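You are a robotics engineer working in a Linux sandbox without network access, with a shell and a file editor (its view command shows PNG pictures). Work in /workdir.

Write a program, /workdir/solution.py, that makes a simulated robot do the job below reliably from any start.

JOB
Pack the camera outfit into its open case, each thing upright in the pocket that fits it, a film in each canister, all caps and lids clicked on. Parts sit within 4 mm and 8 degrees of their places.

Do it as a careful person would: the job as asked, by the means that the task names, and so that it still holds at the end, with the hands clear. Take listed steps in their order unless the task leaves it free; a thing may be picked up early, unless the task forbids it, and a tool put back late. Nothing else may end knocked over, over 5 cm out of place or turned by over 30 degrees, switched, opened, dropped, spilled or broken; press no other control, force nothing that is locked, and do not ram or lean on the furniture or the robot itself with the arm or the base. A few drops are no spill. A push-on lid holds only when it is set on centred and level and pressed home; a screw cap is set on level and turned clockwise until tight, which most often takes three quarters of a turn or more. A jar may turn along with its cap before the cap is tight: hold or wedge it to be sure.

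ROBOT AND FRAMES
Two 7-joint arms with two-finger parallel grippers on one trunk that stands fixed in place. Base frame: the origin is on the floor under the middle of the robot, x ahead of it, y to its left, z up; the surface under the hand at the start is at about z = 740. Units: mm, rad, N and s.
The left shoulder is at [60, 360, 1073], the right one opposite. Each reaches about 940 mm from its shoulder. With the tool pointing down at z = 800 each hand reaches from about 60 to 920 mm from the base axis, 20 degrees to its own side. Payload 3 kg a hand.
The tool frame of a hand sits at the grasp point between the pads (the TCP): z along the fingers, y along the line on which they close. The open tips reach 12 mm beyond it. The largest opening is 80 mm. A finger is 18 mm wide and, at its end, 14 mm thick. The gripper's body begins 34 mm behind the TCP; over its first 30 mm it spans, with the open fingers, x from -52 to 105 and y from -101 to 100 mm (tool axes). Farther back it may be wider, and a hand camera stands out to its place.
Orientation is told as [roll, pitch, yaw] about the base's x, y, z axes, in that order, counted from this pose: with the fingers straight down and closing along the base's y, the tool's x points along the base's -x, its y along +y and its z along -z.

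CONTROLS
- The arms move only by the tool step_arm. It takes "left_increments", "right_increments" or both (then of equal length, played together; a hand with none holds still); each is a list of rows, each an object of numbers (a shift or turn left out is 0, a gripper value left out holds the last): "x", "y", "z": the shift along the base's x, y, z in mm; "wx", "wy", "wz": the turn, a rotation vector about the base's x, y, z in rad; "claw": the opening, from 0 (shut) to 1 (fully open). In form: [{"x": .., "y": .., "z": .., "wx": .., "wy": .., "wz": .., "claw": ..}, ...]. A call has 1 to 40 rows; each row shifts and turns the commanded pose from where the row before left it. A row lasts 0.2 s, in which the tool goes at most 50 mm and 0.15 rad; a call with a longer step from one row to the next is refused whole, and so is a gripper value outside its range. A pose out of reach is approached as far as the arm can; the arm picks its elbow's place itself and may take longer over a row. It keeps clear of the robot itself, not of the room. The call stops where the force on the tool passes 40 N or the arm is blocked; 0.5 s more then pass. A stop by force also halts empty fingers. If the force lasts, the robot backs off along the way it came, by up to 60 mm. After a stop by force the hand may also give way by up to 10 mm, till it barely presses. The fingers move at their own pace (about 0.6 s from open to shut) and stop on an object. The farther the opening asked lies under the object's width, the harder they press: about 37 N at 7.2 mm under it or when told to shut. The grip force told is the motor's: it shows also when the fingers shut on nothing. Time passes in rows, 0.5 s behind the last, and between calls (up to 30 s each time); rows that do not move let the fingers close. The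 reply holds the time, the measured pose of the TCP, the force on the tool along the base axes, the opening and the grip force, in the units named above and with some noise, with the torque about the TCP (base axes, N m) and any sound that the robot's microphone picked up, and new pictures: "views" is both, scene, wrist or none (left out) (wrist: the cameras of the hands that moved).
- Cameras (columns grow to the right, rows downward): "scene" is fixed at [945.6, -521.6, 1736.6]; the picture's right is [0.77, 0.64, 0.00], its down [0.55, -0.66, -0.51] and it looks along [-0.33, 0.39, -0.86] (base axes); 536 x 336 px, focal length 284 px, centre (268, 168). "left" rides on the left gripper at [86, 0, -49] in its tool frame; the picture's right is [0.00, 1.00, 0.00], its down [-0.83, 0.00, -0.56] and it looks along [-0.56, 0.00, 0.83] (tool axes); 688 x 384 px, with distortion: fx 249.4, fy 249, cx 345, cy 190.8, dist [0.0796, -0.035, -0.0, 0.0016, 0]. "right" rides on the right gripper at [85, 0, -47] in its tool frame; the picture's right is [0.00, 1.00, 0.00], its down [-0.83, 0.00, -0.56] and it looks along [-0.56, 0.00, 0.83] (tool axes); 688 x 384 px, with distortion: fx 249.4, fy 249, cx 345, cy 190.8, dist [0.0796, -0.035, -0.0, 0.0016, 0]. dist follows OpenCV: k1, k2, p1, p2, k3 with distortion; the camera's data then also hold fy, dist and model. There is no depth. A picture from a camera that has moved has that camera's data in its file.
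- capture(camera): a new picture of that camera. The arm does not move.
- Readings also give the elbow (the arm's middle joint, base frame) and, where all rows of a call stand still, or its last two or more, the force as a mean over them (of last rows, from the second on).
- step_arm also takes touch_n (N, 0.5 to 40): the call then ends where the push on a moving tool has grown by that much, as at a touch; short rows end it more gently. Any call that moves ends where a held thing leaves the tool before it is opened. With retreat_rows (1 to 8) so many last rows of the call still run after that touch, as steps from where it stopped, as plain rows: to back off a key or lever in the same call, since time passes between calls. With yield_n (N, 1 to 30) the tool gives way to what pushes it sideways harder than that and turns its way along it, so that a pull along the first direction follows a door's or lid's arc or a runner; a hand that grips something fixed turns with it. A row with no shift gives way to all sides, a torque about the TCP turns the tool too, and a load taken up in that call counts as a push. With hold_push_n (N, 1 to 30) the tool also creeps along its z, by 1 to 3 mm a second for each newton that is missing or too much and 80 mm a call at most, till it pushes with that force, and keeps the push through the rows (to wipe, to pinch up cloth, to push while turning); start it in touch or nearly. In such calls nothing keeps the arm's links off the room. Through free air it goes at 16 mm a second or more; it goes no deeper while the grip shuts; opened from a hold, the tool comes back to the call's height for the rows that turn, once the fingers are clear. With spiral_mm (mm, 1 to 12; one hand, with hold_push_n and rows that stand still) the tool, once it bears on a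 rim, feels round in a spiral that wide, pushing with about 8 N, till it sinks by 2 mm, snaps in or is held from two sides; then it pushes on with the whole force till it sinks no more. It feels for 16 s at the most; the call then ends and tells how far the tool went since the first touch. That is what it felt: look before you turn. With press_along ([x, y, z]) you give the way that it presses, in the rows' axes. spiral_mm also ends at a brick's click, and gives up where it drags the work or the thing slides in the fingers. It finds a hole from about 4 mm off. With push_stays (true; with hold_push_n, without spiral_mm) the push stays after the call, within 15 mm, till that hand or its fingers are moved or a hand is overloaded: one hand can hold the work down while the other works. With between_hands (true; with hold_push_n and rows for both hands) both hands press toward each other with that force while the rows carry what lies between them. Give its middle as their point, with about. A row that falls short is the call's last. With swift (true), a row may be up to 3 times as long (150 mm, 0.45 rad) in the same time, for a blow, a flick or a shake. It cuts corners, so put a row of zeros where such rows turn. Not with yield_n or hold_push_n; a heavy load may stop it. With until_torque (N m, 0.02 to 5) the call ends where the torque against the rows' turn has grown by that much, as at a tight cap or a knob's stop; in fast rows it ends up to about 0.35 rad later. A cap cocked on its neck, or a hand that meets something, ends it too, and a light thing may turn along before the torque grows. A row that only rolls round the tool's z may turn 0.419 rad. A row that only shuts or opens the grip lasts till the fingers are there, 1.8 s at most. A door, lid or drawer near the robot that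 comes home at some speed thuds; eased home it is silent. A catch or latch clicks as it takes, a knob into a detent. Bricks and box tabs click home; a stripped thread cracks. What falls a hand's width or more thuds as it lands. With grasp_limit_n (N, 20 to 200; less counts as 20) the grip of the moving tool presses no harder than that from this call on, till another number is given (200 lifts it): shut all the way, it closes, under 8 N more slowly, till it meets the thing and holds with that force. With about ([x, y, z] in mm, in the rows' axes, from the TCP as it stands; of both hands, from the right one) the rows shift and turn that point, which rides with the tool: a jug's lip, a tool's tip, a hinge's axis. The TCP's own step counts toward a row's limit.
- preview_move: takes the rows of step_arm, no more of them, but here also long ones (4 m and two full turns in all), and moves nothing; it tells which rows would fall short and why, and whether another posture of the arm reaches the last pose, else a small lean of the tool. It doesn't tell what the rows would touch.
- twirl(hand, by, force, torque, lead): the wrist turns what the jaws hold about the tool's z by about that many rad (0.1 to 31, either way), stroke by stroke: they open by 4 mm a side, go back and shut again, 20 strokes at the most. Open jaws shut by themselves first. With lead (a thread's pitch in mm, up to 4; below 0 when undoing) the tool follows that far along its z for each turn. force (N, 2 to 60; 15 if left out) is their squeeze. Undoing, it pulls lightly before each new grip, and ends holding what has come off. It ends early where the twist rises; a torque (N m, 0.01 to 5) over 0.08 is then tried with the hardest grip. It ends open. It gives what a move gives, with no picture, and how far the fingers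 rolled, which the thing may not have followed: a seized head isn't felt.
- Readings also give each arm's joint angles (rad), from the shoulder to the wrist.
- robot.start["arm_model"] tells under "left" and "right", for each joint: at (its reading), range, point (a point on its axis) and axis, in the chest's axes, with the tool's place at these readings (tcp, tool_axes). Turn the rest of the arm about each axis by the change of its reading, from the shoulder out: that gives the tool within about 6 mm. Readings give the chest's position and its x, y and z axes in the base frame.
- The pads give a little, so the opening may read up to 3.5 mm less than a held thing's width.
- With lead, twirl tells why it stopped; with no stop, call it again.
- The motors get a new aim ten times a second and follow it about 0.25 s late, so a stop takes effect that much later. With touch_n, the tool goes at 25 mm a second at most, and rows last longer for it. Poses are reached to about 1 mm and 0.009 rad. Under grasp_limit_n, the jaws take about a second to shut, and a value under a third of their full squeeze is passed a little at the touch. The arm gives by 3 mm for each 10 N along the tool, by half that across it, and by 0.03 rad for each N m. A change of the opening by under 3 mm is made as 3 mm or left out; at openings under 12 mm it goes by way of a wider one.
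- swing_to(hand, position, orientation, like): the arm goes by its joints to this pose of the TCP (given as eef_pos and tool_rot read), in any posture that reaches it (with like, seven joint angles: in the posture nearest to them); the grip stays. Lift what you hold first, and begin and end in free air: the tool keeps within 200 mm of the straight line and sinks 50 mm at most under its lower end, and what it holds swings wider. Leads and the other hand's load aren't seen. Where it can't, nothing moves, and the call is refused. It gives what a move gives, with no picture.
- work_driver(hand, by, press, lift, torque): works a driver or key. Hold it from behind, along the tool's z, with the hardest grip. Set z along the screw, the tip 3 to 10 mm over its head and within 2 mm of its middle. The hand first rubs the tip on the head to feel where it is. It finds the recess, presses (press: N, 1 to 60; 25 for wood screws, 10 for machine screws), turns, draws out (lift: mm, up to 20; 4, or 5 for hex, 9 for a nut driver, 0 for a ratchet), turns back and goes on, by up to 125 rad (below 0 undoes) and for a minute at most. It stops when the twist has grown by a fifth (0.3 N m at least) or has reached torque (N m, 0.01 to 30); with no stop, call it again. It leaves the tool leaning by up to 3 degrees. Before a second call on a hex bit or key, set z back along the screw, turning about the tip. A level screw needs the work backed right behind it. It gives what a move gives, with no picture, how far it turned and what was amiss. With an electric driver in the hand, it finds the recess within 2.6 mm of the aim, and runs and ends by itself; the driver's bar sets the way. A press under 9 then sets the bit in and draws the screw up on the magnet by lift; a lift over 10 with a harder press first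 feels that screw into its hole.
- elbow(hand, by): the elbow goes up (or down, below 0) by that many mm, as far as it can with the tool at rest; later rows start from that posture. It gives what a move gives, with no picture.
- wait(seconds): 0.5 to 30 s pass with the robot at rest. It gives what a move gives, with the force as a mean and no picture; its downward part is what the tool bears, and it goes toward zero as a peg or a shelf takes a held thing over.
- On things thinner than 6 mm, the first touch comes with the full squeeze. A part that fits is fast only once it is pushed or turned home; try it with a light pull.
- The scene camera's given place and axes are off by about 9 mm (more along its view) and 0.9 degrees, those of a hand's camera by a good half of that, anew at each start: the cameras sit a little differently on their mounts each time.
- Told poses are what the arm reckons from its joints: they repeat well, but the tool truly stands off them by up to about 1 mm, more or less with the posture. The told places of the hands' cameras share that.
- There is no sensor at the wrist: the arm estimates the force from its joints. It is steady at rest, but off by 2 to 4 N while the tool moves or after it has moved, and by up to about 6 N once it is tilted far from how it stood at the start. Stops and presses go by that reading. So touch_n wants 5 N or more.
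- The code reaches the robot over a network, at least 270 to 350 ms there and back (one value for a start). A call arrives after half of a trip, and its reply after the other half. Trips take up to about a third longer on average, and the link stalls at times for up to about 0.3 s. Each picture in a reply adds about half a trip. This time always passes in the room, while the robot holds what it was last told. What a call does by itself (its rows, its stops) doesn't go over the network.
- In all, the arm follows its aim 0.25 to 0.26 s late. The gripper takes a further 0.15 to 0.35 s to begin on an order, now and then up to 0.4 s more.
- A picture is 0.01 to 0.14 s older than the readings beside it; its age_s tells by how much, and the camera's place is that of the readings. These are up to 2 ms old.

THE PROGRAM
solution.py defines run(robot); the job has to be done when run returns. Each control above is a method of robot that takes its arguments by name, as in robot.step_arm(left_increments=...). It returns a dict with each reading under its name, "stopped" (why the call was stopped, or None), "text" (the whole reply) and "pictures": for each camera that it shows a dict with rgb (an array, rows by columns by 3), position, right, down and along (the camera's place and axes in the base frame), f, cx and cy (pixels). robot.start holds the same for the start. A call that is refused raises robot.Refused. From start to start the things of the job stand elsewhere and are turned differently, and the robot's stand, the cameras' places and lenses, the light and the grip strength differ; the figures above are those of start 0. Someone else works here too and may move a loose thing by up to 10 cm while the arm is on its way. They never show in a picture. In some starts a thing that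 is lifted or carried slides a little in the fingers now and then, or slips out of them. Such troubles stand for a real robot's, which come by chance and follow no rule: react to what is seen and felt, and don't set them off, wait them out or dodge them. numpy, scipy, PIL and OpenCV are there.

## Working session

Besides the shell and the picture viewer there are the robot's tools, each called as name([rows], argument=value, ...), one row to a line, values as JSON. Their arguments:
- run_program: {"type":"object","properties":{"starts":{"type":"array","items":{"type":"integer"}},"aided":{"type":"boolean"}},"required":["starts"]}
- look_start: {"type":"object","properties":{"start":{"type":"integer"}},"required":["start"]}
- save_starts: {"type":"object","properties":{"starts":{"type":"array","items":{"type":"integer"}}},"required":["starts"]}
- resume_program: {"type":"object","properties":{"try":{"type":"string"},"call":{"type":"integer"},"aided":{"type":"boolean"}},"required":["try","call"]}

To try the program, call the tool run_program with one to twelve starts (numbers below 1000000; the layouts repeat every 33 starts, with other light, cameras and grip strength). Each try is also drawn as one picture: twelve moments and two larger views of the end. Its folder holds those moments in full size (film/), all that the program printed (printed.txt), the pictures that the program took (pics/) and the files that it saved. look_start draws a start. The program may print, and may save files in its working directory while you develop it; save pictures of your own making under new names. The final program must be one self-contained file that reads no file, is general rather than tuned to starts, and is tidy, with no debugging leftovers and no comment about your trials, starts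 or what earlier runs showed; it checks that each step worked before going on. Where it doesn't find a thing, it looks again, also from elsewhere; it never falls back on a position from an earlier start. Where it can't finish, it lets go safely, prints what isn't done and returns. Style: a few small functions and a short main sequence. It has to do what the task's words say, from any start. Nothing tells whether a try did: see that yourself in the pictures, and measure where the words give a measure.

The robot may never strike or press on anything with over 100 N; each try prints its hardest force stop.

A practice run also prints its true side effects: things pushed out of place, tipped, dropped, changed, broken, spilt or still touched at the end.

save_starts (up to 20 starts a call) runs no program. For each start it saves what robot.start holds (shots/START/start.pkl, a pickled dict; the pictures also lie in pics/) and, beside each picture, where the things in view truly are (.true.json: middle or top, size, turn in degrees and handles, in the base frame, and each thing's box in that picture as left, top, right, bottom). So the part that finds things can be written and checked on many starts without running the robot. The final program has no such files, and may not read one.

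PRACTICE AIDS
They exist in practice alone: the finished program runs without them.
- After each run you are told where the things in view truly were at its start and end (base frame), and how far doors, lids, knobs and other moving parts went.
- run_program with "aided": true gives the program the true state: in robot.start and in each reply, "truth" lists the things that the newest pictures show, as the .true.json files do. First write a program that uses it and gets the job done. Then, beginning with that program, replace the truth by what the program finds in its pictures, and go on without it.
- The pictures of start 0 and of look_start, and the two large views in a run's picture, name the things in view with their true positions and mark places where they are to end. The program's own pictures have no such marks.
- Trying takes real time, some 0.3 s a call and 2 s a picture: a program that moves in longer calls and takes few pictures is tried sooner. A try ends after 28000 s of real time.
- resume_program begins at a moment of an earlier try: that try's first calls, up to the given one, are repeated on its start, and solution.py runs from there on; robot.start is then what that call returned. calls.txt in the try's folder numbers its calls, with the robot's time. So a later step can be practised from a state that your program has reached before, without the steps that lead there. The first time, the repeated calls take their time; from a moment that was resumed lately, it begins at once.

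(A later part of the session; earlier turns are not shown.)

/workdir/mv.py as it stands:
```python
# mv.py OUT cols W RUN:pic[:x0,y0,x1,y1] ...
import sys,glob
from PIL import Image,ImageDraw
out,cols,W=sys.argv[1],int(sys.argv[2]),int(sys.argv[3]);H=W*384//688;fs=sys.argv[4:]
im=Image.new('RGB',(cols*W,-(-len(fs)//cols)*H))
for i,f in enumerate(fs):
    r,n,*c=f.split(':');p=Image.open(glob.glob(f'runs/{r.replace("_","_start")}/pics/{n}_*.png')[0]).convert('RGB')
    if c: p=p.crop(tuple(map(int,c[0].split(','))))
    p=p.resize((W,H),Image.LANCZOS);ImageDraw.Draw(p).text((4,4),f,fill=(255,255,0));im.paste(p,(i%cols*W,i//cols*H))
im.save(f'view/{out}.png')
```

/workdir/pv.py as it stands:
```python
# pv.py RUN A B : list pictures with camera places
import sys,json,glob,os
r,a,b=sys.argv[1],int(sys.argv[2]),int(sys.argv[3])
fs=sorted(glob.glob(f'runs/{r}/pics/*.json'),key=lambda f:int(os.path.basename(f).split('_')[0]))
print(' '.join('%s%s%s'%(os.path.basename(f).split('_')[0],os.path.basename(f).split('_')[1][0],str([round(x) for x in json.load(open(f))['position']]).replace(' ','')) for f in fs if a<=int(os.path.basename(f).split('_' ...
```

```bash
cd /workdir && cat src/i_job.py
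```

```text
# ---------------------------------------------------------------- making room

WALL = pose_of(0, 173.6, 56)  # where the left hand pinches the case's wall, with the jaws WALL_OPENING apart on the way there
WALL_OPENING = 20
LIGHTEN = pose_of(z=4)  # takes some of the case's weight
HIDDEN = 4.0  # the trouble of a thing that no hand can get at


def gap_between(thing, blocks):
    balls = np.vstack([beads(block, 8) for block in thing.blocks()])
    return (distance(balls[:, :3], blocks) - balls[:, 3]).min()


def free_spots(world, thing, grip, wanted, reserved):
    """Yields, the nearest first, stances that leave the thing in the open, where a wanted grip can take it up again."""
    blocks, spots = world.blocks(thing), world.mat[np.linalg.norm(world.mat - thing.pose[:3], axis=1).argsort()]
    others = placed(CASE_BULK, world.case) + blocks_of(t for t in world.loose if t is not thing) + list(reserved)
    spans = {side: np.hypot(spots[:, 0] - 60, spots[:, 1] - 360 * s) for side, s in SIDES.items()}
    spots = spots[(spans[grip.side] < 760 + 120 * abs(grip.hold[4])) & (np.min([spans[g.side] for g in wanted], 0) < 750)
                  & (spots[:, 0] > 330) & (distance(spots + [0, 0, 10], others) > min(thing.kind.size[:2]) / 2 + 42)]
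    for spot, turn in itertools.product(spots[:120], [0] if is_round(thing.kind) else [0, 0.6, -0.6, 1.2, -1.2, 2, -2, 3]):
        aside = Thing(thing.kind, pose_of(*spot, yaw=thing.pose[5] + turn))
        if gap_between(aside, others) > 40 and (put := stance(grip, aside, blocks, (16,))) and put.gap == ROOMY:
            nudged = [Thing(aside.kind, aside.pose + pose_of(yaw=yaw)) for yaw in (-0.12, 0.12)]
            if any(all((take := stance(g, t, blocks, (16,))) and take.gap == ROOMY for t in nudged) for g in wanted):
                yield put


def move_aside(world, thing, wanted=(), reserved=(), patience=2):
    """Stands the thing on a free spot, and before it the neighbours that keep the hand from it."""
    wanted = wanted or list(grips(thing.kind, [0]))
    for grip, take in sorted(takes(thing, world.blocks(thing)), key=lambda way: -merit(*way))[:5]:
        for put in itertools.islice(free_spots(world, thing, grip, wanted, reserved), 5):
            if can_carry(thing, grip, take, put, world.blocks(thing)):
                say("ASIDE", thing.kind.name, thing.pose[:2].round(), put.pose[:2].round(), grip.side, grip.hold[4], round(take.gap, 1))  # DEV
                return set_down(world, pick_up(world, thing, grip, take), put)
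    crowd, room = hindrance(world, thing)
    if not (patience and crowd):
        raise Setback(f"found no way to move the {thing.kind.name}")
    for other in crowd:
        if other in world.loose:
            move_aside(world, other, (), [*reserved, *room], patience - 1)
    return move_aside(world, thing, wanted, reserved, patience - 1)


def hindrance(world, thing):
    """The fewest neighbours that bar a way of taking the thing, and the room that the arm needs for that way."""
    options = []
    for grip, take in takes(thing, world.fixed()):
        poses = compose(take.pose, grip.hold) + UP * [[0], [0.5], [1]]
        if crowd := in_the_way(world, [(grip.side, poses, take.opening)], [], thing):
            links = [Block(link[:3], np.full(3, link[3]), link[3], np.eye(3)) for link in posture(grip.side, poses)[2][0]]
            options.append((crowd, links + placed([drum(200, -12, 160), drum(92, 100, 290)], poses[0])))
    return min(options, key=lambda option: len(option[0]), default=([], []))


def in_the_way(world, hands, blocks, but=None):
    """The loose things that would be too near these blocks or the hands, each given as (side, poses, opening)."""
    def hit(thing):
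        if gap_between(thing, blocks) < min(12, gap_between(thing, placed(CASE_BULK, world.case)) - 0.5):
            return True
        return any(clearance(side, poses, hand_beads(side, opening), thing.blocks()).min() < 4 for side, poses, opening in hands)
    return [thing for thing in world.loose if thing is not but and hit(thing)]


def wall_hold(side, case):
    return compose(case, WALL * [1, SIDES[side], 1, 1, 1, 1])


def trouble(thing, blocks):
    """How awkward the blocks make it to take the thing: 0 for not at all, up to 2, and HIDDEN where there is no way."""
    return next((1.2 * abs(grip.hold[4]) + (ROOMY - take.gap) / 4 for grip, take in takes(thing, blocks)), HIDDEN)


def trouble_after(world, thing, shift):
    """As trouble, once the case has been slid by that much, give or take a little."""
    return max(trouble(thing, world.fixed(shift + pose_of(4, y))) for y in (-5, 5))


def sweep(world, legs):
    """What sliding the case along the legs takes: the hands' poses and the room that the case sweeps."""
    shifts = np.vstack([np.linspace(0, legs[0], 5), np.linspace(legs[0], sum(legs), 5)])
    hands = [(side, wall_hold(side, world.case) + np.vstack([shifts, UP, sum(legs) + UP]), WALL_OPENING) for side in SIDES]
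    room = [block for shift in shifts for block in placed(CASE_BULK, world.case + shift)]
    return hands, room


def plan_slide(world, stuck):
    """The legs of the slide that frees most of these things with least clearing."""
    options = []
    for x, y in itertools.product((-60, -100, -140, -180, 0), (0, 70, -70, 140, -140, 210, -210)):
        legs = [pose_of(x), pose_of(y=y)]
        hands, room = sweep(world, legs)
        crowd = in_the_way(world, hands, room)
        in_reach = world.case[0] + x > 420 and all(posture(side, poses)[0].all() for side, poses, _ in hands)
        if in_reach and not set(crowd) & set(stuck):
            troubles = [trouble_after(world, thing, sum(legs)) for thing in stuck]
            if min(troubles) < HIDDEN:
                options.append((sum(troubles) + 0.7 * len(crowd) + (abs(y) + abs(x + 60) / 2) / 250, legs))
    if not options:
        raise Setback("found no way to the things behind the lid")
    return min(options, key=lambda option: option[0])[1]


def drag(world, shift):
    """Moves both hands, and the case between them, by a short shift."""
    arms, count = list(world.arms.values()), int(length(shift) / 4) + 1
    reply = world.robot.step_arm(**{f"{arm.side}_increments": arm.rows(arm.aim + shift, count) for arm in arms})
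    moved = pose_of(*np.subtract(reply["left_eef_pos"], world.arms["left"].pose[:3])[:2])
    world.case = world.case + moved
    for arm in arms:
        arm.note(reply)
        arm.clear = arm.clear + moved
    if reply["stopped"]:
        raise Setback("the case did not slide")


def slide(world, legs):
    """Pinches both side walls of the case and slides it along the legs."""
    arms = list(world.arms.values())
    for arm in sorted(arms, key=lambda arm: -arm.reply["time_s"]):
        arm.unwind(world.blocks())
        arm.spread(WALL_OPENING, world.blocks())
        arm.travel(wall_hold(arm.side, world.case) + UP, world.blocks())
    mark("slide", None)  # DEV
    track_case(world, [arm.look() for arm in arms])
    for arm in arms:
        arm.reach(wall_hold(arm.side, world.case) + UP)
        if not arm.lower(arm.clear[2] - UP[2]):
            raise Setback("the fingers met something beside the case's wall")
        arm.jaws(0)
    for leg in [LIGHTEN, *(leg for leg in legs if length(leg) > 6), -LIGHTEN]:
        count = int(length(leg) / 156) + 1
        for _ in range(count):
            drag(world, leg / count)
    for arm in arms:
        let_go(arm, WALL_OPENING)
    track_case(world, [arm.look() for arm in arms])


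def make_room(world):
    """Slides the case off any things behind its lid, stands them in the open and slides it back; tells whether it had to."""
    x, y = (world.home - world.case)[:2]
    away, back = np.hypot(x, y) > 25, [pose_of(y=y), pose_of(x)]
    hidden = [thing for thing in world.loose if trouble(thing, world.fixed()) == HIDDEN]
    needed = in_the_way(world, *sweep(world, back)) if away else world.loose
    stuck = [thing for thing in hidden if thing in needed and trouble(thing, [GROUND]) < HIDDEN]
    if not (away or stuck):
        return False
    legs = plan_slide(world, stuck) if stuck else back
    say("SLIDE", [t.kind.name for t in stuck], sum(legs)[:2])  # DEV
    hands, room = sweep(world, legs)
    freed = [thing for thing in world.loose if away and thing not in hidden and trouble_after(world, thing, sum(back)) == HIDDEN]
    for thing in sorted(freed, key=lambda thing: thing.pose[0]) + in_the_way(world, hands, room):
        if thing in world.loose:
            move_aside(world, thing, (), room + placed([box((-130, 260), (-210, 210), (0, 100))], world.home))
    slide(world, legs)
    return True


# ---------------------------------------------------------------- standing up what has fallen


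def meet(giver, taker):
    """The hands meet in front of the robot, and the empty one takes the fallen thing by its top."""
    fallen, kind, s = giver.kind, giver.kind.upright, SIDES[giver.side]
    grip = [grip for grip in grips(kind, [0]) if grip.width == fallen.size[1]][-1]
    if fallen in FALLEN:
        top, given, taken = [1, 0, 0], [0, -1, -2 * s], [0, -1, 2 * s]  # turns in eighths
    else:
        top, given, taken = [0, 0, -1], [-2 * s, 1, 0], [2 * s, -1, 0]
    taker.jaws(grip.width + 16)
    giver.reach(compose(np.r_[500, 0, TABLE + 250, np.multiply(given, np.pi / 4)], giver.hold))
    held = Thing(fallen, compose(giver.pose, inverse(giver.hold)))
    spot = np.multiply(top, grip.hold[2] - kind.size[2] / 2) + [0, 0, fallen.size[2] / 2]
    goal = np.r_[to_base(held.pose, spot), np.multiply(taken, np.pi / 4)]
    taker.reach(compose(goal, 2 * UP))
    mark("meet", held); say("pale", fallen in FALLEN and [paleness(arm.look().mask([]), held) for arm in (giver, taker)])  # DEV
    if fallen in FALLEN and sum(paleness(arm.look().mask([]), held) for arm in (giver, taker)) < -0.25:
        giver.hold = compose(pose_of(yaw=np.pi), giver.hold)
        raise Setback(f"the {fallen.name} lay the other way round")
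    if not taker.move(goal, pace=5, touch_n=10):
        raise Setback(f"the {taker.side} hand met something on its way to the {fallen.name}")
    taker.jaws(0)
    if not grip.width - 11 < taker.width < grip.width + 2:
        raise Setback(f"the {taker.side} hand missed the {fallen.name}")
    taker.take(kind, grip.hold)
    giver.clear = compose(giver.pose, 2 * UP)
    let_go(giver, grip.width + 16)


def hand_over(world, giver):
    """The meeting of the hands, begun and ended at their places of rest."""
    taker = next(arm for arm in world.arms.values() if arm is not giver)
    for arm in (giver, taker):
        arm.unwind(world.blocks(), 0)
    try:
        meet(giver, taker)
    finally:
        come_clear(world)
        for arm in (taker, giver):
            arm.reach(arm.rest)
            arm.unwind(world.blocks())


def stand_up(world, thing):
    """Picks the thing up with its top away from the hand's camera, and hands it over."""
    wanted = [grip for grip in grips(thing.kind, (0, -0.15, -0.3)) if grip.hold[5] == 0]
    ways = [(grip, take) for grip in wanted if (take := stance(grip, thing, world.blocks(), (16, 9)))]
    if ways:
        say("RIGHT", thing.kind.name, thing.pose.round(2))  # DEV
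        hand_over(world, pick_up(world, thing, *max(ways, key=lambda way: merit(*way))))
    else:
        move_aside(world, thing, wanted)


# ---------------------------------------------------------------- the job


def next_seat(world):
    """The seat that is due. One whose thing is missing, or that has been tried too often, waits for the others."""
    at_hand = {thing.kind for thing in world.loose}
    due = [seat for seat in world.todo if seat is in_pocket(world.todo, seat.pose)[0]]
    seat = min(due, key=lambda seat: (seat.kind not in at_hand, world.tries[seat] // 7))
    world.tries[seat] += 1
    return seat


def fill(world, seat):
    """Packs a thing into the seat or, where no one grip serves at both ends, stands it where one does."""
    goal = Thing(seat.kind, compose(world.case, seat.pose))
    puts = [(grip, put) for grip in grips(seat.kind, UPRIGHT) if (put := stance(grip, goal, world.blocks()))]
    things = [thing for thing in world.loose if thing.kind is seat.kind]
    if not (puts and things):
        raise Setback(f"found no {'way to seat the ' * bool(things)}{seat.kind.name}")
    ways = [(thing, grip, take, put) for thing in things for grip, put in puts if (take := stance(grip, thing, world.blocks(), (16, 9)))]
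    for thing, grip, take, put in sorted(ways, key=lambda way: -merit(*way[1:])):
        if can_carry(thing, grip, take, put, world.blocks(thing)):
            say("PACK", thing.kind.name, thing.pose[:2].round(), grip.side, grip.hold[2:].round(2), round(take.gap, 1), round(put.gap, 1))  # DEV
            return insert(world, pick_up(world, thing, grip, take), seat, put)
    best = max(merit(grip, put) for grip, put in puts)
    thing = max(things, key=lambda thing: max((merit(*way) for way in takes(thing, world.blocks(thing))), default=-99))
    return move_aside(world, thing, [grip for grip, put in puts if merit(grip, put) > best - 1.5])


def free_hands(world):
    """Brings both hands clear and empty."""
    come_clear(world)
    for arm in world.arms.values():
        if arm.kind:
            thing, grip = Thing(arm.kind, compose(arm.pose, inverse(arm.hold))), Grip(arm.side, arm.hold, arm.width)
            spots = free_spots(world, thing, grip, list(grips(arm.kind, [0])), [])
            if not (put := next(spots, None)):
                raise Setback(f"found no spot for the {arm.kind.name}")
            set_down(world, arm, put)


def work(world):
    """Does what is due next; tells whether all is done."""
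    free_hands(world)
    if world.home is None:
        find_case(world)
        take_stock(world, [view for side in SIDES for view in calibrate(world, side) + survey(world, side)], FOUND)
        world.home = world.case
    search(world)
    fallen = [thing for thing in world.loose if thing.kind.upright]
    if make_room(world):
        return False
    if fallen:
        stand_up(world, fallen[0])
    elif world.todo:
        fill(world, next_seat(world))
    return not world.todo and length(world.case - world.home) < 25


def withdraw(world):
    free_hands(world)
    for arm in world.arms.values():
        arm.park(world.blocks())
    return True


def persist(step, world, rounds, patience):
    """Repeats the step till it is done, or has failed that often with nothing packed in between."""
    setbacks = Counter()
    for _ in range(rounds):
        try:
            if step(world):
                return
        except (Setback, world.robot.Refused) as setback:
            print("setback:", setback)
            say("SETBACK", setback)  # DEV
            setbacks[len(world.todo)] += 1
            if setbacks[len(world.todo)] >= patience:
                return


def run(robot):
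    world = World(robot)
    persist(work, world, 80, 8)
    persist(withdraw, world, 4, 4)
    print("not packed: " + ", ".join(seat.kind.name for seat in world.todo) if world.todo else "all packed")
```

```bash
cd /workdir && cat src/h_handle.py
```

```text
# ---------------------------------------------------------------- picking up and setting down


def sight(world, arm):
    return arm.look().mask(placed(CASE_BULK, world.case))


def check_hold(world, arm):
    """Measures where the held thing sits in the fingers, which have set its turn."""
    view, pose = sight(world, arm), compose(arm.pose, inverse(arm.hold))
    held, share = measure([view], Thing(arm.kind, pose), [5, 3, 2], (0, 1))
    say("held", (compose(inverse(held.pose), arm.pose) - arm.hold).round(3), round(share, 2))  # DEV
    for slip in (0, 12, 24):
        lower, better = measure([view], Thing(arm.kind, pose - pose_of(z=slip)), [5, 3, 2], (0, 1, 2))
        if lower.pose[2] < pose[2] - 5 and better > max(share + 0.1, 0.5):
            arm.hold[:3] = compose(inverse(lower.pose), arm.pose)[:3]
            raise Setback(f"the {arm.kind.name} slid in the fingers")
    if share > 0.35:
        arm.hold[:2] = compose(inverse(held.pose), arm.pose)[:2]


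def pick_up(world, thing, grip, take):
    """Measures the thing from just above, grips it and lifts it."""
    arm = world.use(grip.side)
    arm.spread(take.opening, world.blocks())
    arm.travel(compose(take.pose, grip.hold) + UP, world.blocks())
    mark("hover", thing)  # DEV
    seen, share = remeasure(sight(world, arm), thing)
    say("seen", (seen.pose - thing.pose).round(3), round(share, 2))  # DEV
    world.loose.remove(thing)
    if share < FOUND or length(seen.pose - thing.pose) > 14:
        world.loose += [] if share < FOUND else [seen]
        raise Setback(f"the {thing.kind.name} is not where it was")
    goal = compose(take.pose + seen.pose - thing.pose, grip.hold)
    arm.reach(goal + UP)
    if not arm.lower(goal[2]) and arm.pose[2] > goal[2] + 2.5:
        raise Setback(f"the hand met something on its way to the {thing.kind.name}")
    arm.jaws(0)
    if not min(thing.kind.size[:2]) - 4 < arm.width < grip.width + 2:
        raise Setback(f"the fingers missed the {thing.kind.name}")
    arm.take(thing.kind, grip.hold + pose_of(z=arm.pose[2] - goal[2]))
    arm.retreat()
    mark("lifted", thing)  # DEV
    check_hold(world, arm)
    return arm


def let_go(arm, opening):
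    arm.kind = None
    arm.jaws(opening)
    arm.retreat()


def come_clear(world):
    """Takes both hands back into free air, whatever the step before has left them in."""
    for arm in world.arms.values():
        if not arm.kind and length(arm.pose - arm.clear) > 6:
            arm.jaws(min(arm.width + 9, 80))
        arm.retreat()


def set_down(world, arm, put):
    """Stands the held thing on the mat, by touch, and measures where it stands."""
    thing, goal = Thing(arm.kind, put.pose), compose(put.pose, arm.hold)
    world.use(arm.side).travel(goal + UP, world.blocks())
    arm.lower(TABLE)
    let_go(arm, put.opening)
    mark("set", thing)  # DEV
    seen, share = remeasure(sight(world, arm), thing)
    say("stands", (seen.pose - thing.pose).round(3), round(share, 2))  # DEV
    if share < FOUND:
        raise Setback(f"the {thing.kind.name} does not stand where it was put")
    world.loose.append(seen)


def seat_views(world, arm, entry):
    """Pictures of the case from beside the seat and from right above it."""
    views = arm.tour(arm.nearby(entry, (45, 25, 10), arm.beads(), world.blocks()), world.blocks())
    arm.travel(entry, world.blocks())
    return views + [arm.look()]


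def find_base(world, seat, views, hidden):
    """The true pose of the canister or lens under the seat."""
    stack = in_pocket(world.packed, seat.pose)
    base, others = stack[0], placed(blocks_of(thing for thing in world.packed if thing not in stack), world.case)
    views = [view.mask(others + placed(hidden, view.tool)) for view in views]
    pose, agree, visible = fit_edges(compose(world.case, base.pose), [0, 1], top_outlines(views, base.kind), [6, 4, 2], doubt=3.0)
    say("base", (pose - compose(world.case, base.pose)).round(2), agree, visible)  # DEV
    if agree < 0.4 * visible:
        track_case(world, views, hidden)
        raise Setback(f"the packed {base.kind.name} is not where it was")
    return pose


def is_home(arm, goal):
    return arm.pose[2] < goal[2] + 3.3


def touch_down(arm, goal, height):
    arm.move(goal + pose_of(z=height), pace=8)
    arm.settle(goal)
    arm.lower(goal[2] - 3)
    say("lowered", (arm.pose - goal).round(3))  # DEV


def push_in(arm, goal):
    """Lowers the held thing into its hole, feeling for it if need be; tells whether it is home."""
    touch_down(arm, goal, 37)
    for spiral in (5, 0):
        if not is_home(arm, goal):
            arm.feel(spiral)
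    return is_home(arm, goal)


def peck_in(arm, goal):
    """As push_in, for a thing so long that it tips in the fingers on a rim: light touches, levelled on the foam in between."""
    for attempt in range(8):
        touch_down(arm, goal + min(attempt, 1.3) * pose_of(np.cos(2.4 * attempt), np.sin(2.4 * attempt)), 37)
        if is_home(arm, goal):
            return True
        arm.retreat()
        arm.move(arm.clear - pose_of(8))
        arm.lower(goal[2], force=14)
        arm.retreat()
    return False


def click_on(arm, goal):
    """Presses a lid or cap on, feeling for its place if need be; tells whether it clicked."""
    arm.clicked = False
    touch_down(arm, goal, 14)
    arm.press(goal[2])
    if not arm.clicked:
        arm.feel(3)
        arm.press(goal[2])
    return arm.clicked


def insert(world, arm, seat, put):
    """Measures the seat from close by and puts the held thing there."""
    place = compose(inverse(world.case), put.pose)
    mark("seat", seat)  # DEV
    views = seat_views(world, arm, compose(put.pose, arm.hold) + UP)
    if seat.kind in (FILM, *COVERS):
        goal = compose(np.r_[find_base(world, seat, views, arm.held)[:2], put.pose[2:]], arm.hold)
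    else:
        track_case(world, views, arm.held)
        goal = compose(compose(world.case, place), arm.hold)
    arm.clear = goal + UP
    bring_home = click_on if seat.kind in COVERS else peck_in if seat.kind is CAMERA else push_in
    if not bring_home(arm, goal):
        if seat.kind in COVERS and seat.kind in world.strayed:  # it may have landed on its top
            arm.kind = upturned(seat.kind)
        raise Setback(f"the {seat.kind.name} did not go home")
    say("seated", True, (arm.pose - goal).round(3))  # DEV
    let_go(arm, put.opening)
    mark("after", seat); arm.look()  # DEV
    world.todo.remove(seat)
    world.packed.append(seat)
```

```bash
cd /workdir && cat src/c_find.py
```

```text
# ---------------------------------------------------------------- finding the loose things

FOUND = 0.3  # the least share of an outline that has to agree with the pictures


def nearest_views(views, point, count):
    clear = [v for v in views if sample(v.free, v.project(point[None]))[0] > 0.5]
    return sorted(clear, key=lambda v: np.linalg.norm(v.frame()[0] - point))[:count]


def contrast(views, kind, pose, shifts=np.zeros((1, 3))):
    """For each shift of the pose: how well the outline parts something from the mat, from -1 to 1."""
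    total, weight = 0.0, 10.0
    for view in views:
        probes = to_base(pose, silhouette(view, kind, pose, 6.0))
        pixels, normals = view.project(probes[0] + shifts[:, None]), across(view, probes)[1]
        inside, outside = pixels - 3 * normals, pixels + 2 * normals
        free = sample(view.free, outside, 0)
        total += (free * (sample(view.solid, inside) - sample(view.solid, outside))).sum(1)
        weight += free.sum(1)
    return total / weight


def measure(views, thing, radii, free=(0, 1, 5)):
    """The thing with its outline fitted to the views, and the share of the outline that agrees."""
    def outlines(pose):
        return [(view, view.greenness, silhouette(view, thing.kind, pose)) for view in views]
    pose, agree, visible = fit_edges(thing.pose, [k for k in free if k < 3 or not is_round(thing.kind)], outlines, radii)
    return Thing(thing.kind, pose), agree / (visible + 10)


def remeasure(view, thing):
    """As measure, in one close view; a box may have been turned."""
    turns = [0] if is_round(thing.kind) else [0, 0.4, -0.4, np.pi / 2]
    fits = [measure([view], Thing(thing.kind, thing.pose + pose_of(yaw=turn)), [7, 5, 3]) for turn in turns]
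    return max(fits, key=lambda fit: fit[1] - 0.1 * abs(fit[0].pose[5] - thing.pose[5]))


def top_outlines(views, kind):
    """For fit_edges: a packed canister's white part above the foam, or the blue glass that lies 3 mm deep in a lens."""
    def outlines(pose):
        for view in views:
            if kind is CANISTER:
                probes = silhouette(view, kind, pose, 1.5)
                yield view, -view.blue, probes[:, probes[0, :, 2] > FOAM - FLOOR + 3]
            else:
                probes = along(circle(kind.size[0] / 2 - 6, kind.size[2]), 2.0)
                far = (to_base(pose, probes[0]) - pose[:3])[:, :2] @ (pose[:3] - view.frame()[0])[:2] > 0
                yield view, view.plane(red=1, blue=-1), probes - np.outer(far, [0, 0, 3])
    return outlines


def vanished(views, thing):
    """Whether the mat shows where the thing should be."""
    core = to_base(thing.pose, beads(parts(thing.kind)[0], 8)[:, :3])
    near = [view for view in nearest_views(views, core.mean(0), 4) if np.linalg.norm(view.frame()[0] - core.mean(0)) < 520]
    return bool(near) and np.mean([sample(view.solid, view.project(core)) for view in near]) < 0.55


def paleness(view, thing):
    """How much paler its pale spots show than those at the other end: above 0 if it is taken the right way round."""
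    spots = to_base(thing.pose, np.multiply(thing.kind.pale, [[[1, 1, 1]], [[-1, 1, 1]]]))
    pixels = view.project(spots[:, np.linalg.norm(spots[0] - view.frame()[0], axis=1).argsort()[:6]])
    pale, other = np.log(sample(view.plane(red=1), pixels) + 10)
    return np.mean((pale - other) * sample(view.free, pixels).min(0))


def facing(views, thing):
    """Turns the camera, or a thing that lies on its side, the right way round."""
    backward = (thing.kind is CAMERA or thing.kind in FALLEN) and sum(paleness(view, thing) ** 3 for view in views) < 0
    return Thing(thing.kind, thing.pose + pose_of(yaw=np.pi * backward))


def solidity(views, grid):
    """How far the views, the near ones most, show something other than the mat at each point."""
    solid, seen = 1e-12, 2e-12
    for view in views:
        pixels = view.project(grid)
        free = sample(view.free, pixels, 0) / np.linalg.norm(grid - view.frame()[0], axis=2) ** 2
        solid, seen = solid + free * sample(view.solid, pixels), seen + free
    return ndimage.gaussian_filter(solid / seen, 1)


def footprints(views):
    """Where something stands on the mat: a grid on the table, its marked cells, and those on the mat."""
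    grid = np.moveaxis(np.mgrid[180:1150:3, -780:780:3, :1], 0, -1)[:, :, 0] + [0, 0, TABLE]
    low, high = (solidity(views, grid + [0, 0, height]) for height in (6, 30))
    labels, count = ndimage.label(ndimage.binary_opening(low < 0.3, iterations=3))
    if not count:
        raise Setback("the mat was not found")
    mat = cv2.convexHull(np.argwhere(labels == np.bincount(labels[labels > 0]).argmax())[:, ::-1].astype(np.int32))
    on_mat = ndimage.binary_erosion(cv2.fillConvexPoly(np.zeros(low.shape), mat, 1), iterations=3)
    return grid, on_mat & (np.maximum(low, high) > 0.65), on_mat


def guesses(views, kinds, grid, marked):
    """Yields (score, thing): the best places for each kind on each footprint."""
    depth = ndimage.distance_transform_edt(marked) * 3
    labels, count = ndimage.label(depth > 6)
    for label, kind in itertools.product(range(1, count + 1), kinds):
        spots = grid[(labels == label) & (depth > 0.3 * min(kind.size[:2]))]
        for _ in range(3):
            if not len(spots):
                break
            middle = spots.mean(0)
            near = nearest_views(views, middle + [0, 0, 6], 6)
            yaws = [0.0] if is_round(kind) else np.arange(0, np.pi, 0.12 if kind is CAMERA else 0.26)
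            scores = np.vstack([contrast(near, kind, pose_of(*middle, yaw=yaw), spots - middle) for yaw in yaws])
            turn, spot = np.unravel_index(scores.argmax(), scores.shape)
            if scores.max() < 0.25:
                break
            thing, share = measure(near, Thing(kind, pose_of(*spots[spot], yaw=yaws[turn])), [4, 4, 4])
            yield share, facing(near, thing)
            spots = spots[distance(spots, thing.blocks()) > 8]


def pick_out(found, wanted, known):
    """The best guesses that do not overlap each other or a known thing, as many of each kind as are wanted."""
    wanted, things = list(wanted), []
    for _, thing in sorted(found, key=lambda f: -f[0]):
        core = to_base(thing.pose, beads(parts(thing.kind)[0], 8)[:, :3])
        if thing.sort in wanted and distance(core, blocks_of(things + known)).min() > 2:
            wanted.remove(thing.sort)
            things.append(thing)
    return things
```

View /workdir/runs/037_start234/film.png

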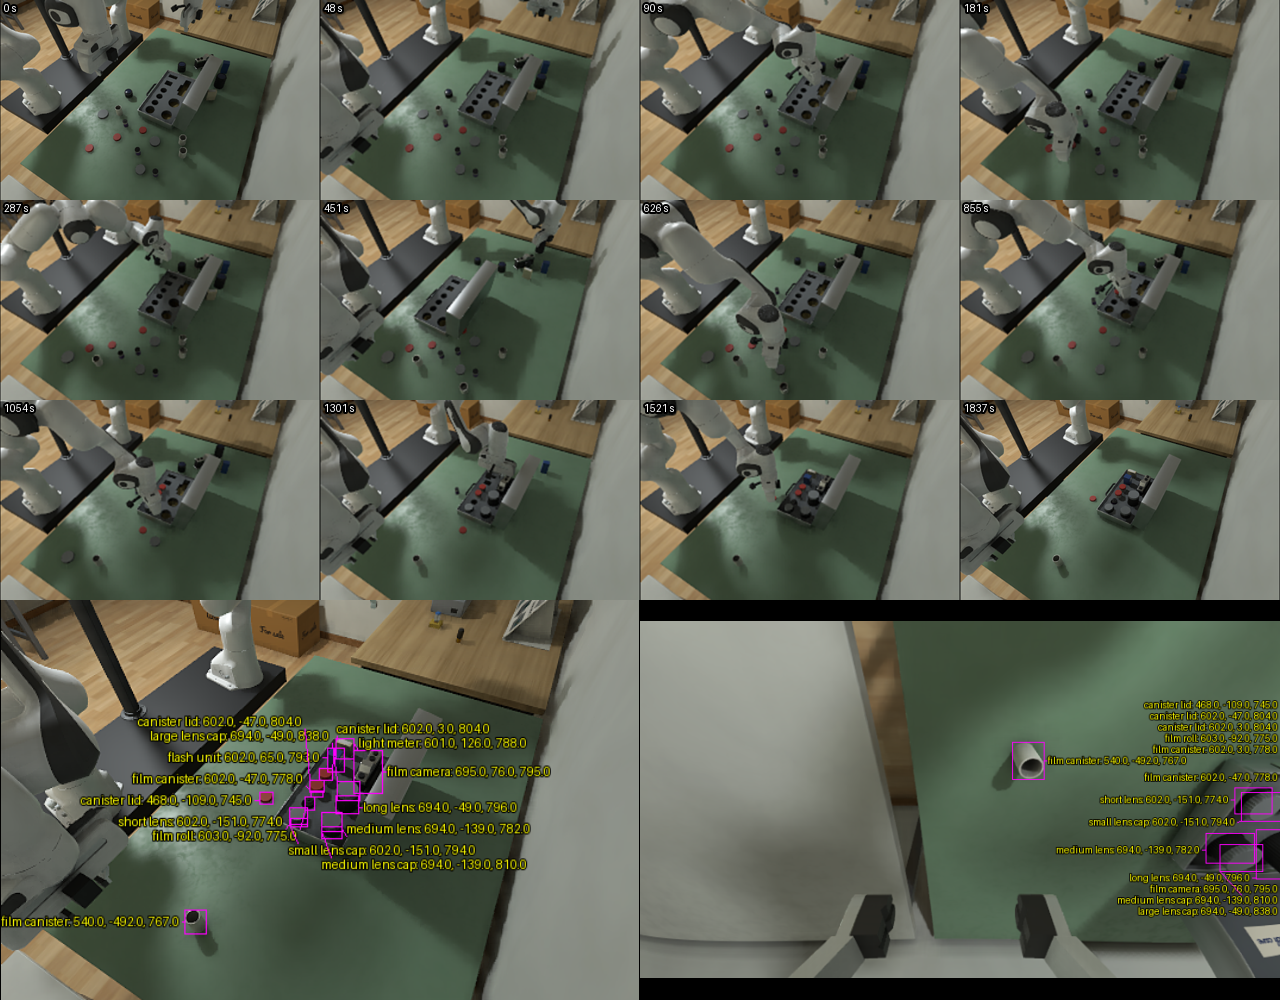

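```bash
cd /workdir && cat src/g_world.py; python3 pv.py 037_start234 0 470 | head -230
```

```text
# ---------------------------------------------------------------- what is where

GROUND = box((100, 1200), (-800, 800), (TABLE - 45, TABLE - 5))
UNSEEN = box((150, 1200), (-800, 800), (TABLE, TABLE + 100))  # the room that things not yet found may take up
# From where the left hand looks over the table: x, y, pitch and yaw.
SURVEY = [(470, 150, 0.2, 0), (470, 450, 0.2, 0), (690, 480, 0.3, 0), (690, 230, 0.3, 0), (750, 480, 0.3, -1.6),
          (900, 500, 0.6, -3.0), (900, 220, 0.6, -3.3), (860, 30, 0.6, -3.5), (560, 350, 0.3, -3.1)]


class World:
    def __init__(self, robot):
        self.robot, self.arms = robot, {side: Arm(robot, side) for side in SIDES}
        self.case, self.home, self.mat = None, None, np.zeros((0, 3))
        self.loose, self.packed, self.todo = [], [], list(seats())
        self.strayed, self.tries = set(), Counter()  # the kinds that had to be searched for; the tries at each seat

    def missing(self):
        return list((Counter(seat.kind for seat in self.todo) - Counter(thing.sort for thing in self.loose)).elements())

    def fixed(self, shift=0.0):
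        return [GROUND] + placed(CASE_PARTS + blocks_of(self.packed), self.case + shift)

    def blocks(self, without=None):
        return self.fixed() + blocks_of(thing for thing in self.loose if thing is not without)

    def use(self, side):
        """This side's arm, with the other one out of its way."""
        for arm in self.arms.values():
            if arm.side != side:
                arm.park(self.blocks())
        if not self.arms[side].kind:
            self.arms[side].unwind(self.blocks())
        return self.arms[side]


def find_case(world):
    """The rough pose of the case, from the first pictures or else from other places."""
    arms = world.arms.values()
    score, world.case = spot_case([View(world.robot.start["pictures"][arm.side], arm) for arm in arms], POCKETS)
    for arm, y in itertools.product(arms, (200, 400)):
        if score < 0.45:
            score, world.case = spot_case(arm.tour([pose_of(560, y * SIDES[arm.side], TABLE + 330)], [UNSEEN]), POCKETS)
    if score < 0.45:
        raise Setback("the case was not found")


def calibrate(world, side):
    """Finds the hand camera's true mount and the case's exact pose from pictures of the pockets."""
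    arm, s = world.use(side), SIDES[side]
    stands = [(-20, 0, 220, 0, 0), (-30, 50, 145, 0.45, 0), (-30, -50, 145, 0.45, 0), (-60, 0, 160, -0.3, 0),
              (-30, 0, 160, 0, s), (-30, 0, 160, 0, -1.1 * s), (-30, 0, 160, 0.3, -2 * s)]
    views = [view.mask([]) for view in arm.tour([world.case + pose_of(*stand) for stand in stands], world.fixed() + [UNSEEN])]
    rough, outlines = spot_case(views[:1], POCKETS)[1], pocket_outlines(views, POCKETS)
    world.case, agree, visible = fit_edges(rough, [0, 1, 2, 5], outlines, [14, 12, 9, 7, 5, 4, 3, 2], [arm.mount])
    if agree < 0.6 * visible:
        arm.mount[:] = 0
        raise Setback(f"the {side} camera could not be calibrated")
    arm.tint[:] = foam_tint(views[0], world.case)
    return views


def track_case(world, views, hidden=()):
    """Measures the case anew by its empty pockets."""
    empty = [pocket for pocket in POCKETS if not in_pocket(world.packed, pocket[1:])]
    screens = placed(CASE_WALLS + blocks_of(world.packed), world.case)
    views = [view.mask(screens + placed(hidden, view.tool)) for view in views]
    for radii, doubt in (([7, 5, 3, 2], 5.0), ([30, 22, 15, 10, 7, 5, 3, 2], 30.0)):
        case, agree, visible = fit_edges(world.case, [0, 1, 5], pocket_outlines(views, empty), radii, doubt=doubt, within=2.0)
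        say("track", (case - world.case).round(3), agree, visible)  # DEV
        if agree >= 0.68 * visible:
            world.case = case
            return
    raise Setback("the case is not where it was")


def survey(world, side):
    """Pictures of this side of the table, from above all that may stand on it."""
    arm, blocks = world.arms[side], world.fixed() + [UNSEEN]
    arm.travel([*arm.nearby(arm.aim, range(0, 160, 20), arm.beads(), blocks), arm.rest][0], world.blocks())
    poses = [pose_of(x, y * SIDES[side], TABLE + 285, pitch, yaw * SIDES[side]) for x, y, pitch, yaw in SURVEY]
    return world.use(side).tour(poses, blocks)


def take_stock(world, views, least):
    """Forgets the things that have left their places and looks for all that are missing."""
    views = [view.mask(placed(CASE_BULK + blocks_of(world.packed), world.case)) for view in views]
    world.loose = [thing for thing in world.loose if not vanished(views, thing)]
    grid, marked, on_mat = footprints(views)
    marked &= distance(grid + [0, 0, 6], blocks_of(world.loose)) > 5
    world.mat = max(world.mat, grid[::8, ::8][ndimage.binary_erosion(on_mat, iterations=25)[::8, ::8]], key=len)
    kinds = {*world.missing(), *(kind for kind in FALLEN if kind.upright in world.missing() and world.home is not None)}
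    found = [(score, thing) for score, thing in guesses(views, kinds, grid, marked) if score > least]
    world.loose += pick_out(found, world.missing(), world.loose)
    say("stock", [(t.kind.name, t.pose[:2].round().tolist()) for t in world.loose], "missing", [k.name for k in world.missing()])  # DEV


def search(world):
    """Looks for missing things, first with the hand that worked last."""
    views = []
    world.strayed.update(world.missing())
    for side, least in zip(sorted(SIDES, key=lambda side: -world.arms[side].reply["time_s"]), (0.55, FOUND)):
        if world.missing():
            views += survey(world, side)
            take_stock(world, views, least)


000l[549,242,1112] 000s[926,-638,1586] 000r[400,-238,1149] 004l[561,-19,1008] 006l[581,32,967] 008l[581,-68,967] 011l[512,-18,922] 014l[592,-91,949] 016l[598,59,949] 019l[665,45,972] 023l[394,149,1090] 026l[395,449,1090] 028l[620,480,1098] 031l[621,230,1096] 033l[751,548,1097] 036l[942,507,1113] 039l[942,213,1113] 041l[901,16,1113] 044l[627,353,1097] 048r[552,-16,1008] 051r[572,34,966] 053r[572,-64,966] 056r[501,-16,921] 058r[581,56,949] 061r[588,-92,948] 063r[654,-76,972] 067r[396,-151,1090] 070r[397,-450,1091] 072r[623,-481,1098] 075r[624,-232,1097] 077r[753,-546,1098] 080r[943,-505,1115] 082r[942,-211,1114] 084r[900,-13,1115] 087r[627,-351,1098] 091r[465,-399,845] 097r[464,-399,845] 103r[461,-430,844] 106r[463,-322,874] 112r[463,-321,874] 118r[533,-454,874] 122r[400,-288,875] 127r[401,-288,875] 133r[456,-510,875] 138r[335,-332,857] 143r[333,-331,857] 150r[319,-540,858] 153r[405,-180,871] 159r[405,-181,871] 166r[430,144,871] 173l[570,158,885] 174r[571,-189,886] 192l[390,19,887] 193r[393,-328,888] 201r[883,-302,864] 206r[883,-302,865] 214r[687,-511,864] 219l[809,182,863] 225l[808,180,862] 231l[787,347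,862] 236l[937,257,910] 241l[938,257,910] 248l[708,522,911] 254l[392,18,886] 255r[397,-328,886] 273l[564,160,887] 274r[568,-187,886] 278r[455,-511,876] 284r[456,-510,875] 286r[558,-169,934] 288r[559,-168,889] 299r[534,-454,874] 305r[534,-454,874] 307r[556,-169,956] 309r[557,-169,911] 315r[446,-205,876] 318r[709,-451,873] 324r[711,-450,874] 326r[555,-168,956] 328r[555,-168,911] 334r[437,-140,874] 337r[592,-405,875] 343r[592,-404,876] 345r[558,-168,957] 347r[558,-169,912] 353r[433,-266,875] 356r[432,-266,874] 362r[433,-267,875] 364r[557,-169,958] 366r[558,-169,913] 372r[432,-266,876] 375r[434,-266,875] 380r[433,-267,874] 382r[556,-169,956] 385r[556,-169,911] 391r[432,-266,874] 394r[432,-266,874] 399r[432,-266,874] 401r[556,-168,957] 403r[557,-168,911] 410r[432,-265,874] 413r[432,-266,874] 418r[433,-266,874] 420r[557,-169,957] 422r[558,-168,912] 428r[432,-266,875] 431r[700,-527,876] 437r[700,-526,876] 439r[555,-121,933] 441r[556,-120,888] 450r[433,-266,874] 456r[433,-266,874] 458r[556,-119,955] 460r[556,-119,911] 467r[369,-478,843]
```

```bash
cd /workdir && sed -n 276,312p runs/037_start234/calls.txt | cut -c1-220; python3 mv.py a 3 460 037_234:122 037_234:133 037_234:278 037_234:284 037_234:286 037_234:288 037_234:299 037_234:305 037_234:309
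```

```text
276 588.8 s capture
277 590.2 s step_arm
278 593.1 s step_arm
279 594.6 s step_arm
280 596.3 s step_arm
281 596.9 s capture
282 601.9 s step_arm
283 602.3 s capture
284 604.0 s step_arm
285 604.4 s capture
286 607.5 s step_arm
287 608.6 s step_arm
288 612.0 s step_arm
289 613.3 s step_arm
290 615.2 s step_arm
291 615.6 s capture
292 617.9 s step_arm
293 620.8 s step_arm
294 621.2 s capture
295 622.6 s step_arm
296 625.7 s step_arm
297 627.3 s step_arm
298 629.1 s step_arm
299 629.5 s capture
300 633.8 s step_arm
301 634.3 s capture
302 636.1 s step_arm
303 636.5 s capture
304 639.6 s step_arm
305 641.0 s step_arm
306 644.3 s step_arm
307 645.8 s step_arm
308 647.9 s step_arm
309 648.4 s capture
310 650.7 s step_arm
311 651.9 s step_arm
312 652.3 s capture
```

View /workdir/view/a.png

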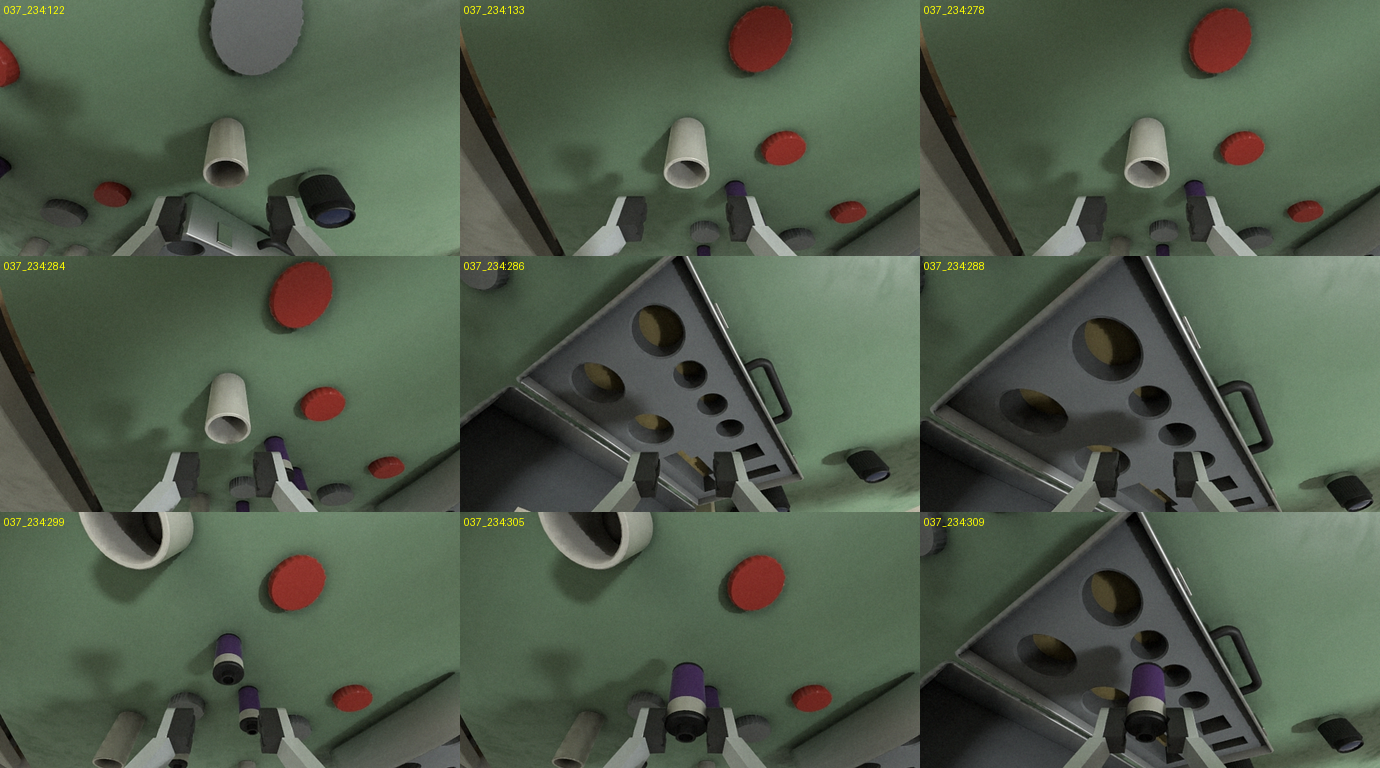

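```bash
cd /workdir && cat src/f_arm.py; cat dev.sh final.sh; cat dev_z.py | head -40
```

```text
# ---------------------------------------------------------------- the arms


class Arm:
    def __init__(self, robot, side):
        self.robot, self.side, self.mount, self.tint = robot, side, np.zeros(6), np.ones(3)
        self.kind, self.span = None, 0.0  # what it holds, and at which opening
        self.hold = None  # the hand's pose in the frame of the held thing
        self.aim, self.moves, self.clicked = pose_of(), 0, False
        self.rest = pose_of(490, 590 * SIDES[side], TABLE + 290)
        self.note(robot.start)
        self.clear = self.pose  # the last pose in free air, to which it retreats

    @property
    def held(self):
        return placed(parts(self.kind), inverse(self.hold)) if self.kind else []

    def beads(self):
        return hand_beads(self.side, self.width, self.held)

    def note(self, reply, disturbed=False):
        """Takes in a reply. The commanded pose is reckoned as a mean of the readings since it was last disturbed."""
        self.reply, self.width = reply, reply[f"{self.side}_width"]
        self.pose = np.r_[reply[f"{self.side}_eef_pos"], reply[f"{self.side}_tool_rot"]]
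        self.pose[5] = self.aim[5] + wrap(self.pose[5] - self.aim[5])
        self.moves = 1 if disturbed or reply["stopped"] or length(self.pose - self.aim) > 5 else self.moves + 1
        self.aim = self.aim + (self.pose - self.aim) / self.moves
        self.clicked |= "snap" in reply.get("text", "")
        if self.kind and ("left the tool" in reply["text"] or self.width < self.span / 2):
            self.slipped()

    def take(self, kind, hold):
        self.kind, self.hold, self.span = kind, hold.copy(), self.width

    def slipped(self):
        """The fingers shut on nothing, or catch the thing anew; it may then dangle from them by its whole diagonal."""
        kind, self.kind, self.clear = self.kind, None, self.pose
        self.jaws(0)
        if self.width > 3:
            diagonal = np.linalg.norm(kind.size)
            self.clear = self.pose + pose_of(z=diagonal - self.hold[2] + 15)
            self.take(kind, pose_of(z=diagonal, pitch=self.pose[4], yaw=self.hold[5]))
        raise Setback(f"the {kind.name} slipped")

    def rows(self, goal, count):
        poses, self.aim = np.linspace(self.aim, goal, count + 1), np.array(goal)
        turns = Rotation.from_matrix(axes_of(poses[1:]) @ axes_of(poses[:-1]).transpose(0, 2, 1)).as_rotvec()
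        return [dict(zip(("x", "y", "z", "wx", "wy", "wz"), row)) for row in np.c_[np.diff(poses[:, :3], axis=0), turns].tolist()]

    def step(self, rows, **options):
        self.note(self.robot.step_arm(**{f"{self.side}_increments": rows}, **options), "hold_push_n" in options)

    def move(self, goal, pace=None, **options):
        """Goes straight to the pose, by pace mm a row; tells whether it got there."""
        shift = goal - self.aim
        pace = pace or (20 if self.kind else 45)
        count = int(max(np.linalg.norm(shift[:3]) / pace, np.linalg.norm(shift[3:]) / (0.08 if self.kind else 0.14))) + 1
        for part in np.linspace(self.aim, goal, (count + 39) // 40 + 1)[1:]:
            self.step(self.rows(part, min(count, 40)), **options)
            if self.reply["stopped"]:
                return False
        return length(self.pose - goal) < 8

    def lower(self, height, force=7, pace=4):
        """Goes straight down to that height or till it pushes with that force; tells whether it got there."""
        return self.move(self.aim + pose_of(z=height - self.aim[2]), pace, touch_n=force)

    def settle(self, goal):
        """Works off the small error that friction leaves in the hand's place and turn."""
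        for _ in range(4):
            error = (goal - self.pose) * [1, 1, 0, 0.6, 0.6, 0.6]
            if length(error) > 0.65:
                self.move(self.aim + error - pose_of(z=0.5))

    def feel(self, spiral):
        """Pushes down lightly, feeling round in a spiral of that width if any."""
        self.step([{}] * 12, hold_push_n=10, press_along=[0, 0, -1], **({"spiral_mm": spiral} if spiral else {}))

    def press(self, height):
        """Presses slowly and firmly on what comes to rest at that height, and eases off. The arm gives like a spring."""
        beyond = height - 19
        self.lower(beyond, force=27, pace=1.5)
        say("pressed", round(self.pose[2] - height, 1))  # DEV
        if not self.reply["stopped"]:
            self.step([{"z": float(self.pose[2] - beyond)}])

    def retreat(self):
        if not any(length(self.pose - self.clear) < 6 or self.move(self.clear, pace=10) for _ in range(3)):
            self.clear = self.pose
            raise Setback(f"the {self.side} hand did not come clear")

    def raise_elbow(self):
        """Paths are planned with the elbow up, from where it strays over time."""
        shoulder = [60, 360 * SIDES[self.side], 1073]
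        lateral = unit(np.cross(to_base(self.pose, np.array([0, 0, 207])) - shoulder, [0, 0, 1]))
        if abs(np.subtract(self.reply[f"{self.side}_elbow"], shoulder) @ lateral) > 70:
            self.note(self.robot.elbow(hand=self.side, by=200))

    def reach(self, pose):
        """Goes straight to a pose in free air."""
        if not self.move(pose):
            raise Setback(f"the {self.side} hand did not get to {pose[:3].round()}")
        self.clear = pose

    def travel(self, goal, blocks):
        path = route(self.side, self.aim, goal, self.beads(), blocks)
        if path is None:
            raise Setback(f"the {self.side} hand has no way to {goal[:3].round()}")
        for pose in path:
            if length(pose - self.aim) > 120:
                self.raise_elbow()
            self.reach(pose)

    def jaws(self, opening):
        self.step([{"claw": opening / 80}])

    def nearby(self, pose, heights, hand, blocks):
        """The first roomy pose, if any, at these heights above the given one or a little nearer to the robot."""
        poses = np.array([pose + pose_of(x, 0, z) for z in heights for x in (0, -45)])
        return poses[clearance(self.side, poses, hand, blocks) > 8][:1]

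    def spread(self, opening, blocks):
        """Sets the jaws, having first moved to where nothing lies between or beside them."""
        half = max(self.width, opening) / 2 + 14
        hand = hand_beads(self.side, opening, [box((-9, 9), (-half, half), (-12, 7))])
        for pose in self.nearby(self.aim, (0, 15, 30, 60), hand, blocks):
            if length(pose - self.aim) > 1:
                self.travel(pose, blocks)
        self.jaws(opening)

    def look(self):
        return View(self.robot.capture(camera=self.side)["pictures"][self.side], self)

    def tour(self, poses, blocks):
        """Pictures from those of the poses that are in reach and clear."""
        views = []
        for pose in poses:
            if clearance(self.side, pose[None], self.beads(), blocks) > 8:
                self.travel(pose, blocks)
                views.append(self.look())
        return views

    def park(self, blocks):
        if length(self.pose - self.rest) > 10:
            self.travel(self.rest, blocks)

    def unwind(self, blocks, limit=1.3):
        """Work near the robot can wind the shoulder or the wrist round to its stop; at rest they swing back."""
        angles = np.abs(self.reply[f"{self.side}_joint angles"])
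        if max(angles[2], angles[4] - 0.5) > limit:
            self.park(blocks)
            self.note(self.robot.swing_to(hand=self.side, position=self.rest[:3].tolist(), orientation=[0, 0, 0],
                                          like=[0, 0, 0, 2.3, 0, 1, 0]))


sh build.sh; cat sol.py dev_head.py dev_run.py > solution.py
sh build.sh; grep -v '# DEV$' sol.py > solution.py


def peck_in(arm, goal):
    for x, y in ((0, 0), (-1, 0.6), (1, -0.6), (0.6, 1.3), (-0.6, -1.3)):
        touch_down(arm, goal + pose_of(x, y), 37)
        LOG.append("%s" % (arm.pose - GOAL)[:3].round(1).tolist())
        if is_home(arm, goal):
            return True
        arm.retreat()
        arm.move(arm.clear - pose_of(8))
        arm.lower(goal[2], force=14)
        z = arm.pose[2] - GOAL[2]
        arm.retreat()
        c = truth(arm)
        LOG.append("L%.1f t%d y%.1f" % (z, c["tilt"], c["centre"][1] - arm.pose[1]))
    return False


def truth(arm):
    return {x["name"]: x for x in arm.robot.capture(camera="left")["truth"]}["film camera"]


LOG = []
GOAL = pose_of(700.6, 165.0, 807.3, 0, np.pi / 2)
def run(robot):
    np.set_printoptions(suppress=True, linewidth=200)
    arm = Arm(robot, "left"); arm.take(CAMERA, pose_of(8, -6, 55, 0, np.pi))
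    for off in [(0, -1.8, 0), (0, 1.8, 0), (1.8, 0, 0), (-1.8, 0, 0), (1.4, 1.4, 0), (-1.4, 1.4, 0), (1.4, -1.4, 0), (-1.4, -1.4, 0), (0.5, 0, 0.015)]:
        g = GOAL + pose_of(off[0], off[1], yaw=off[2]); LOG.clear(); arm.clear = g + UP
        ok = peck_in(arm, g); c = truth(arm)
        print(off, ok, c["centre"], c["tilt"], *LOG)
        arm.move(arm.pose + pose_of(z=GOAL[2] + 40 - arm.pose[2]), pace=8)
```

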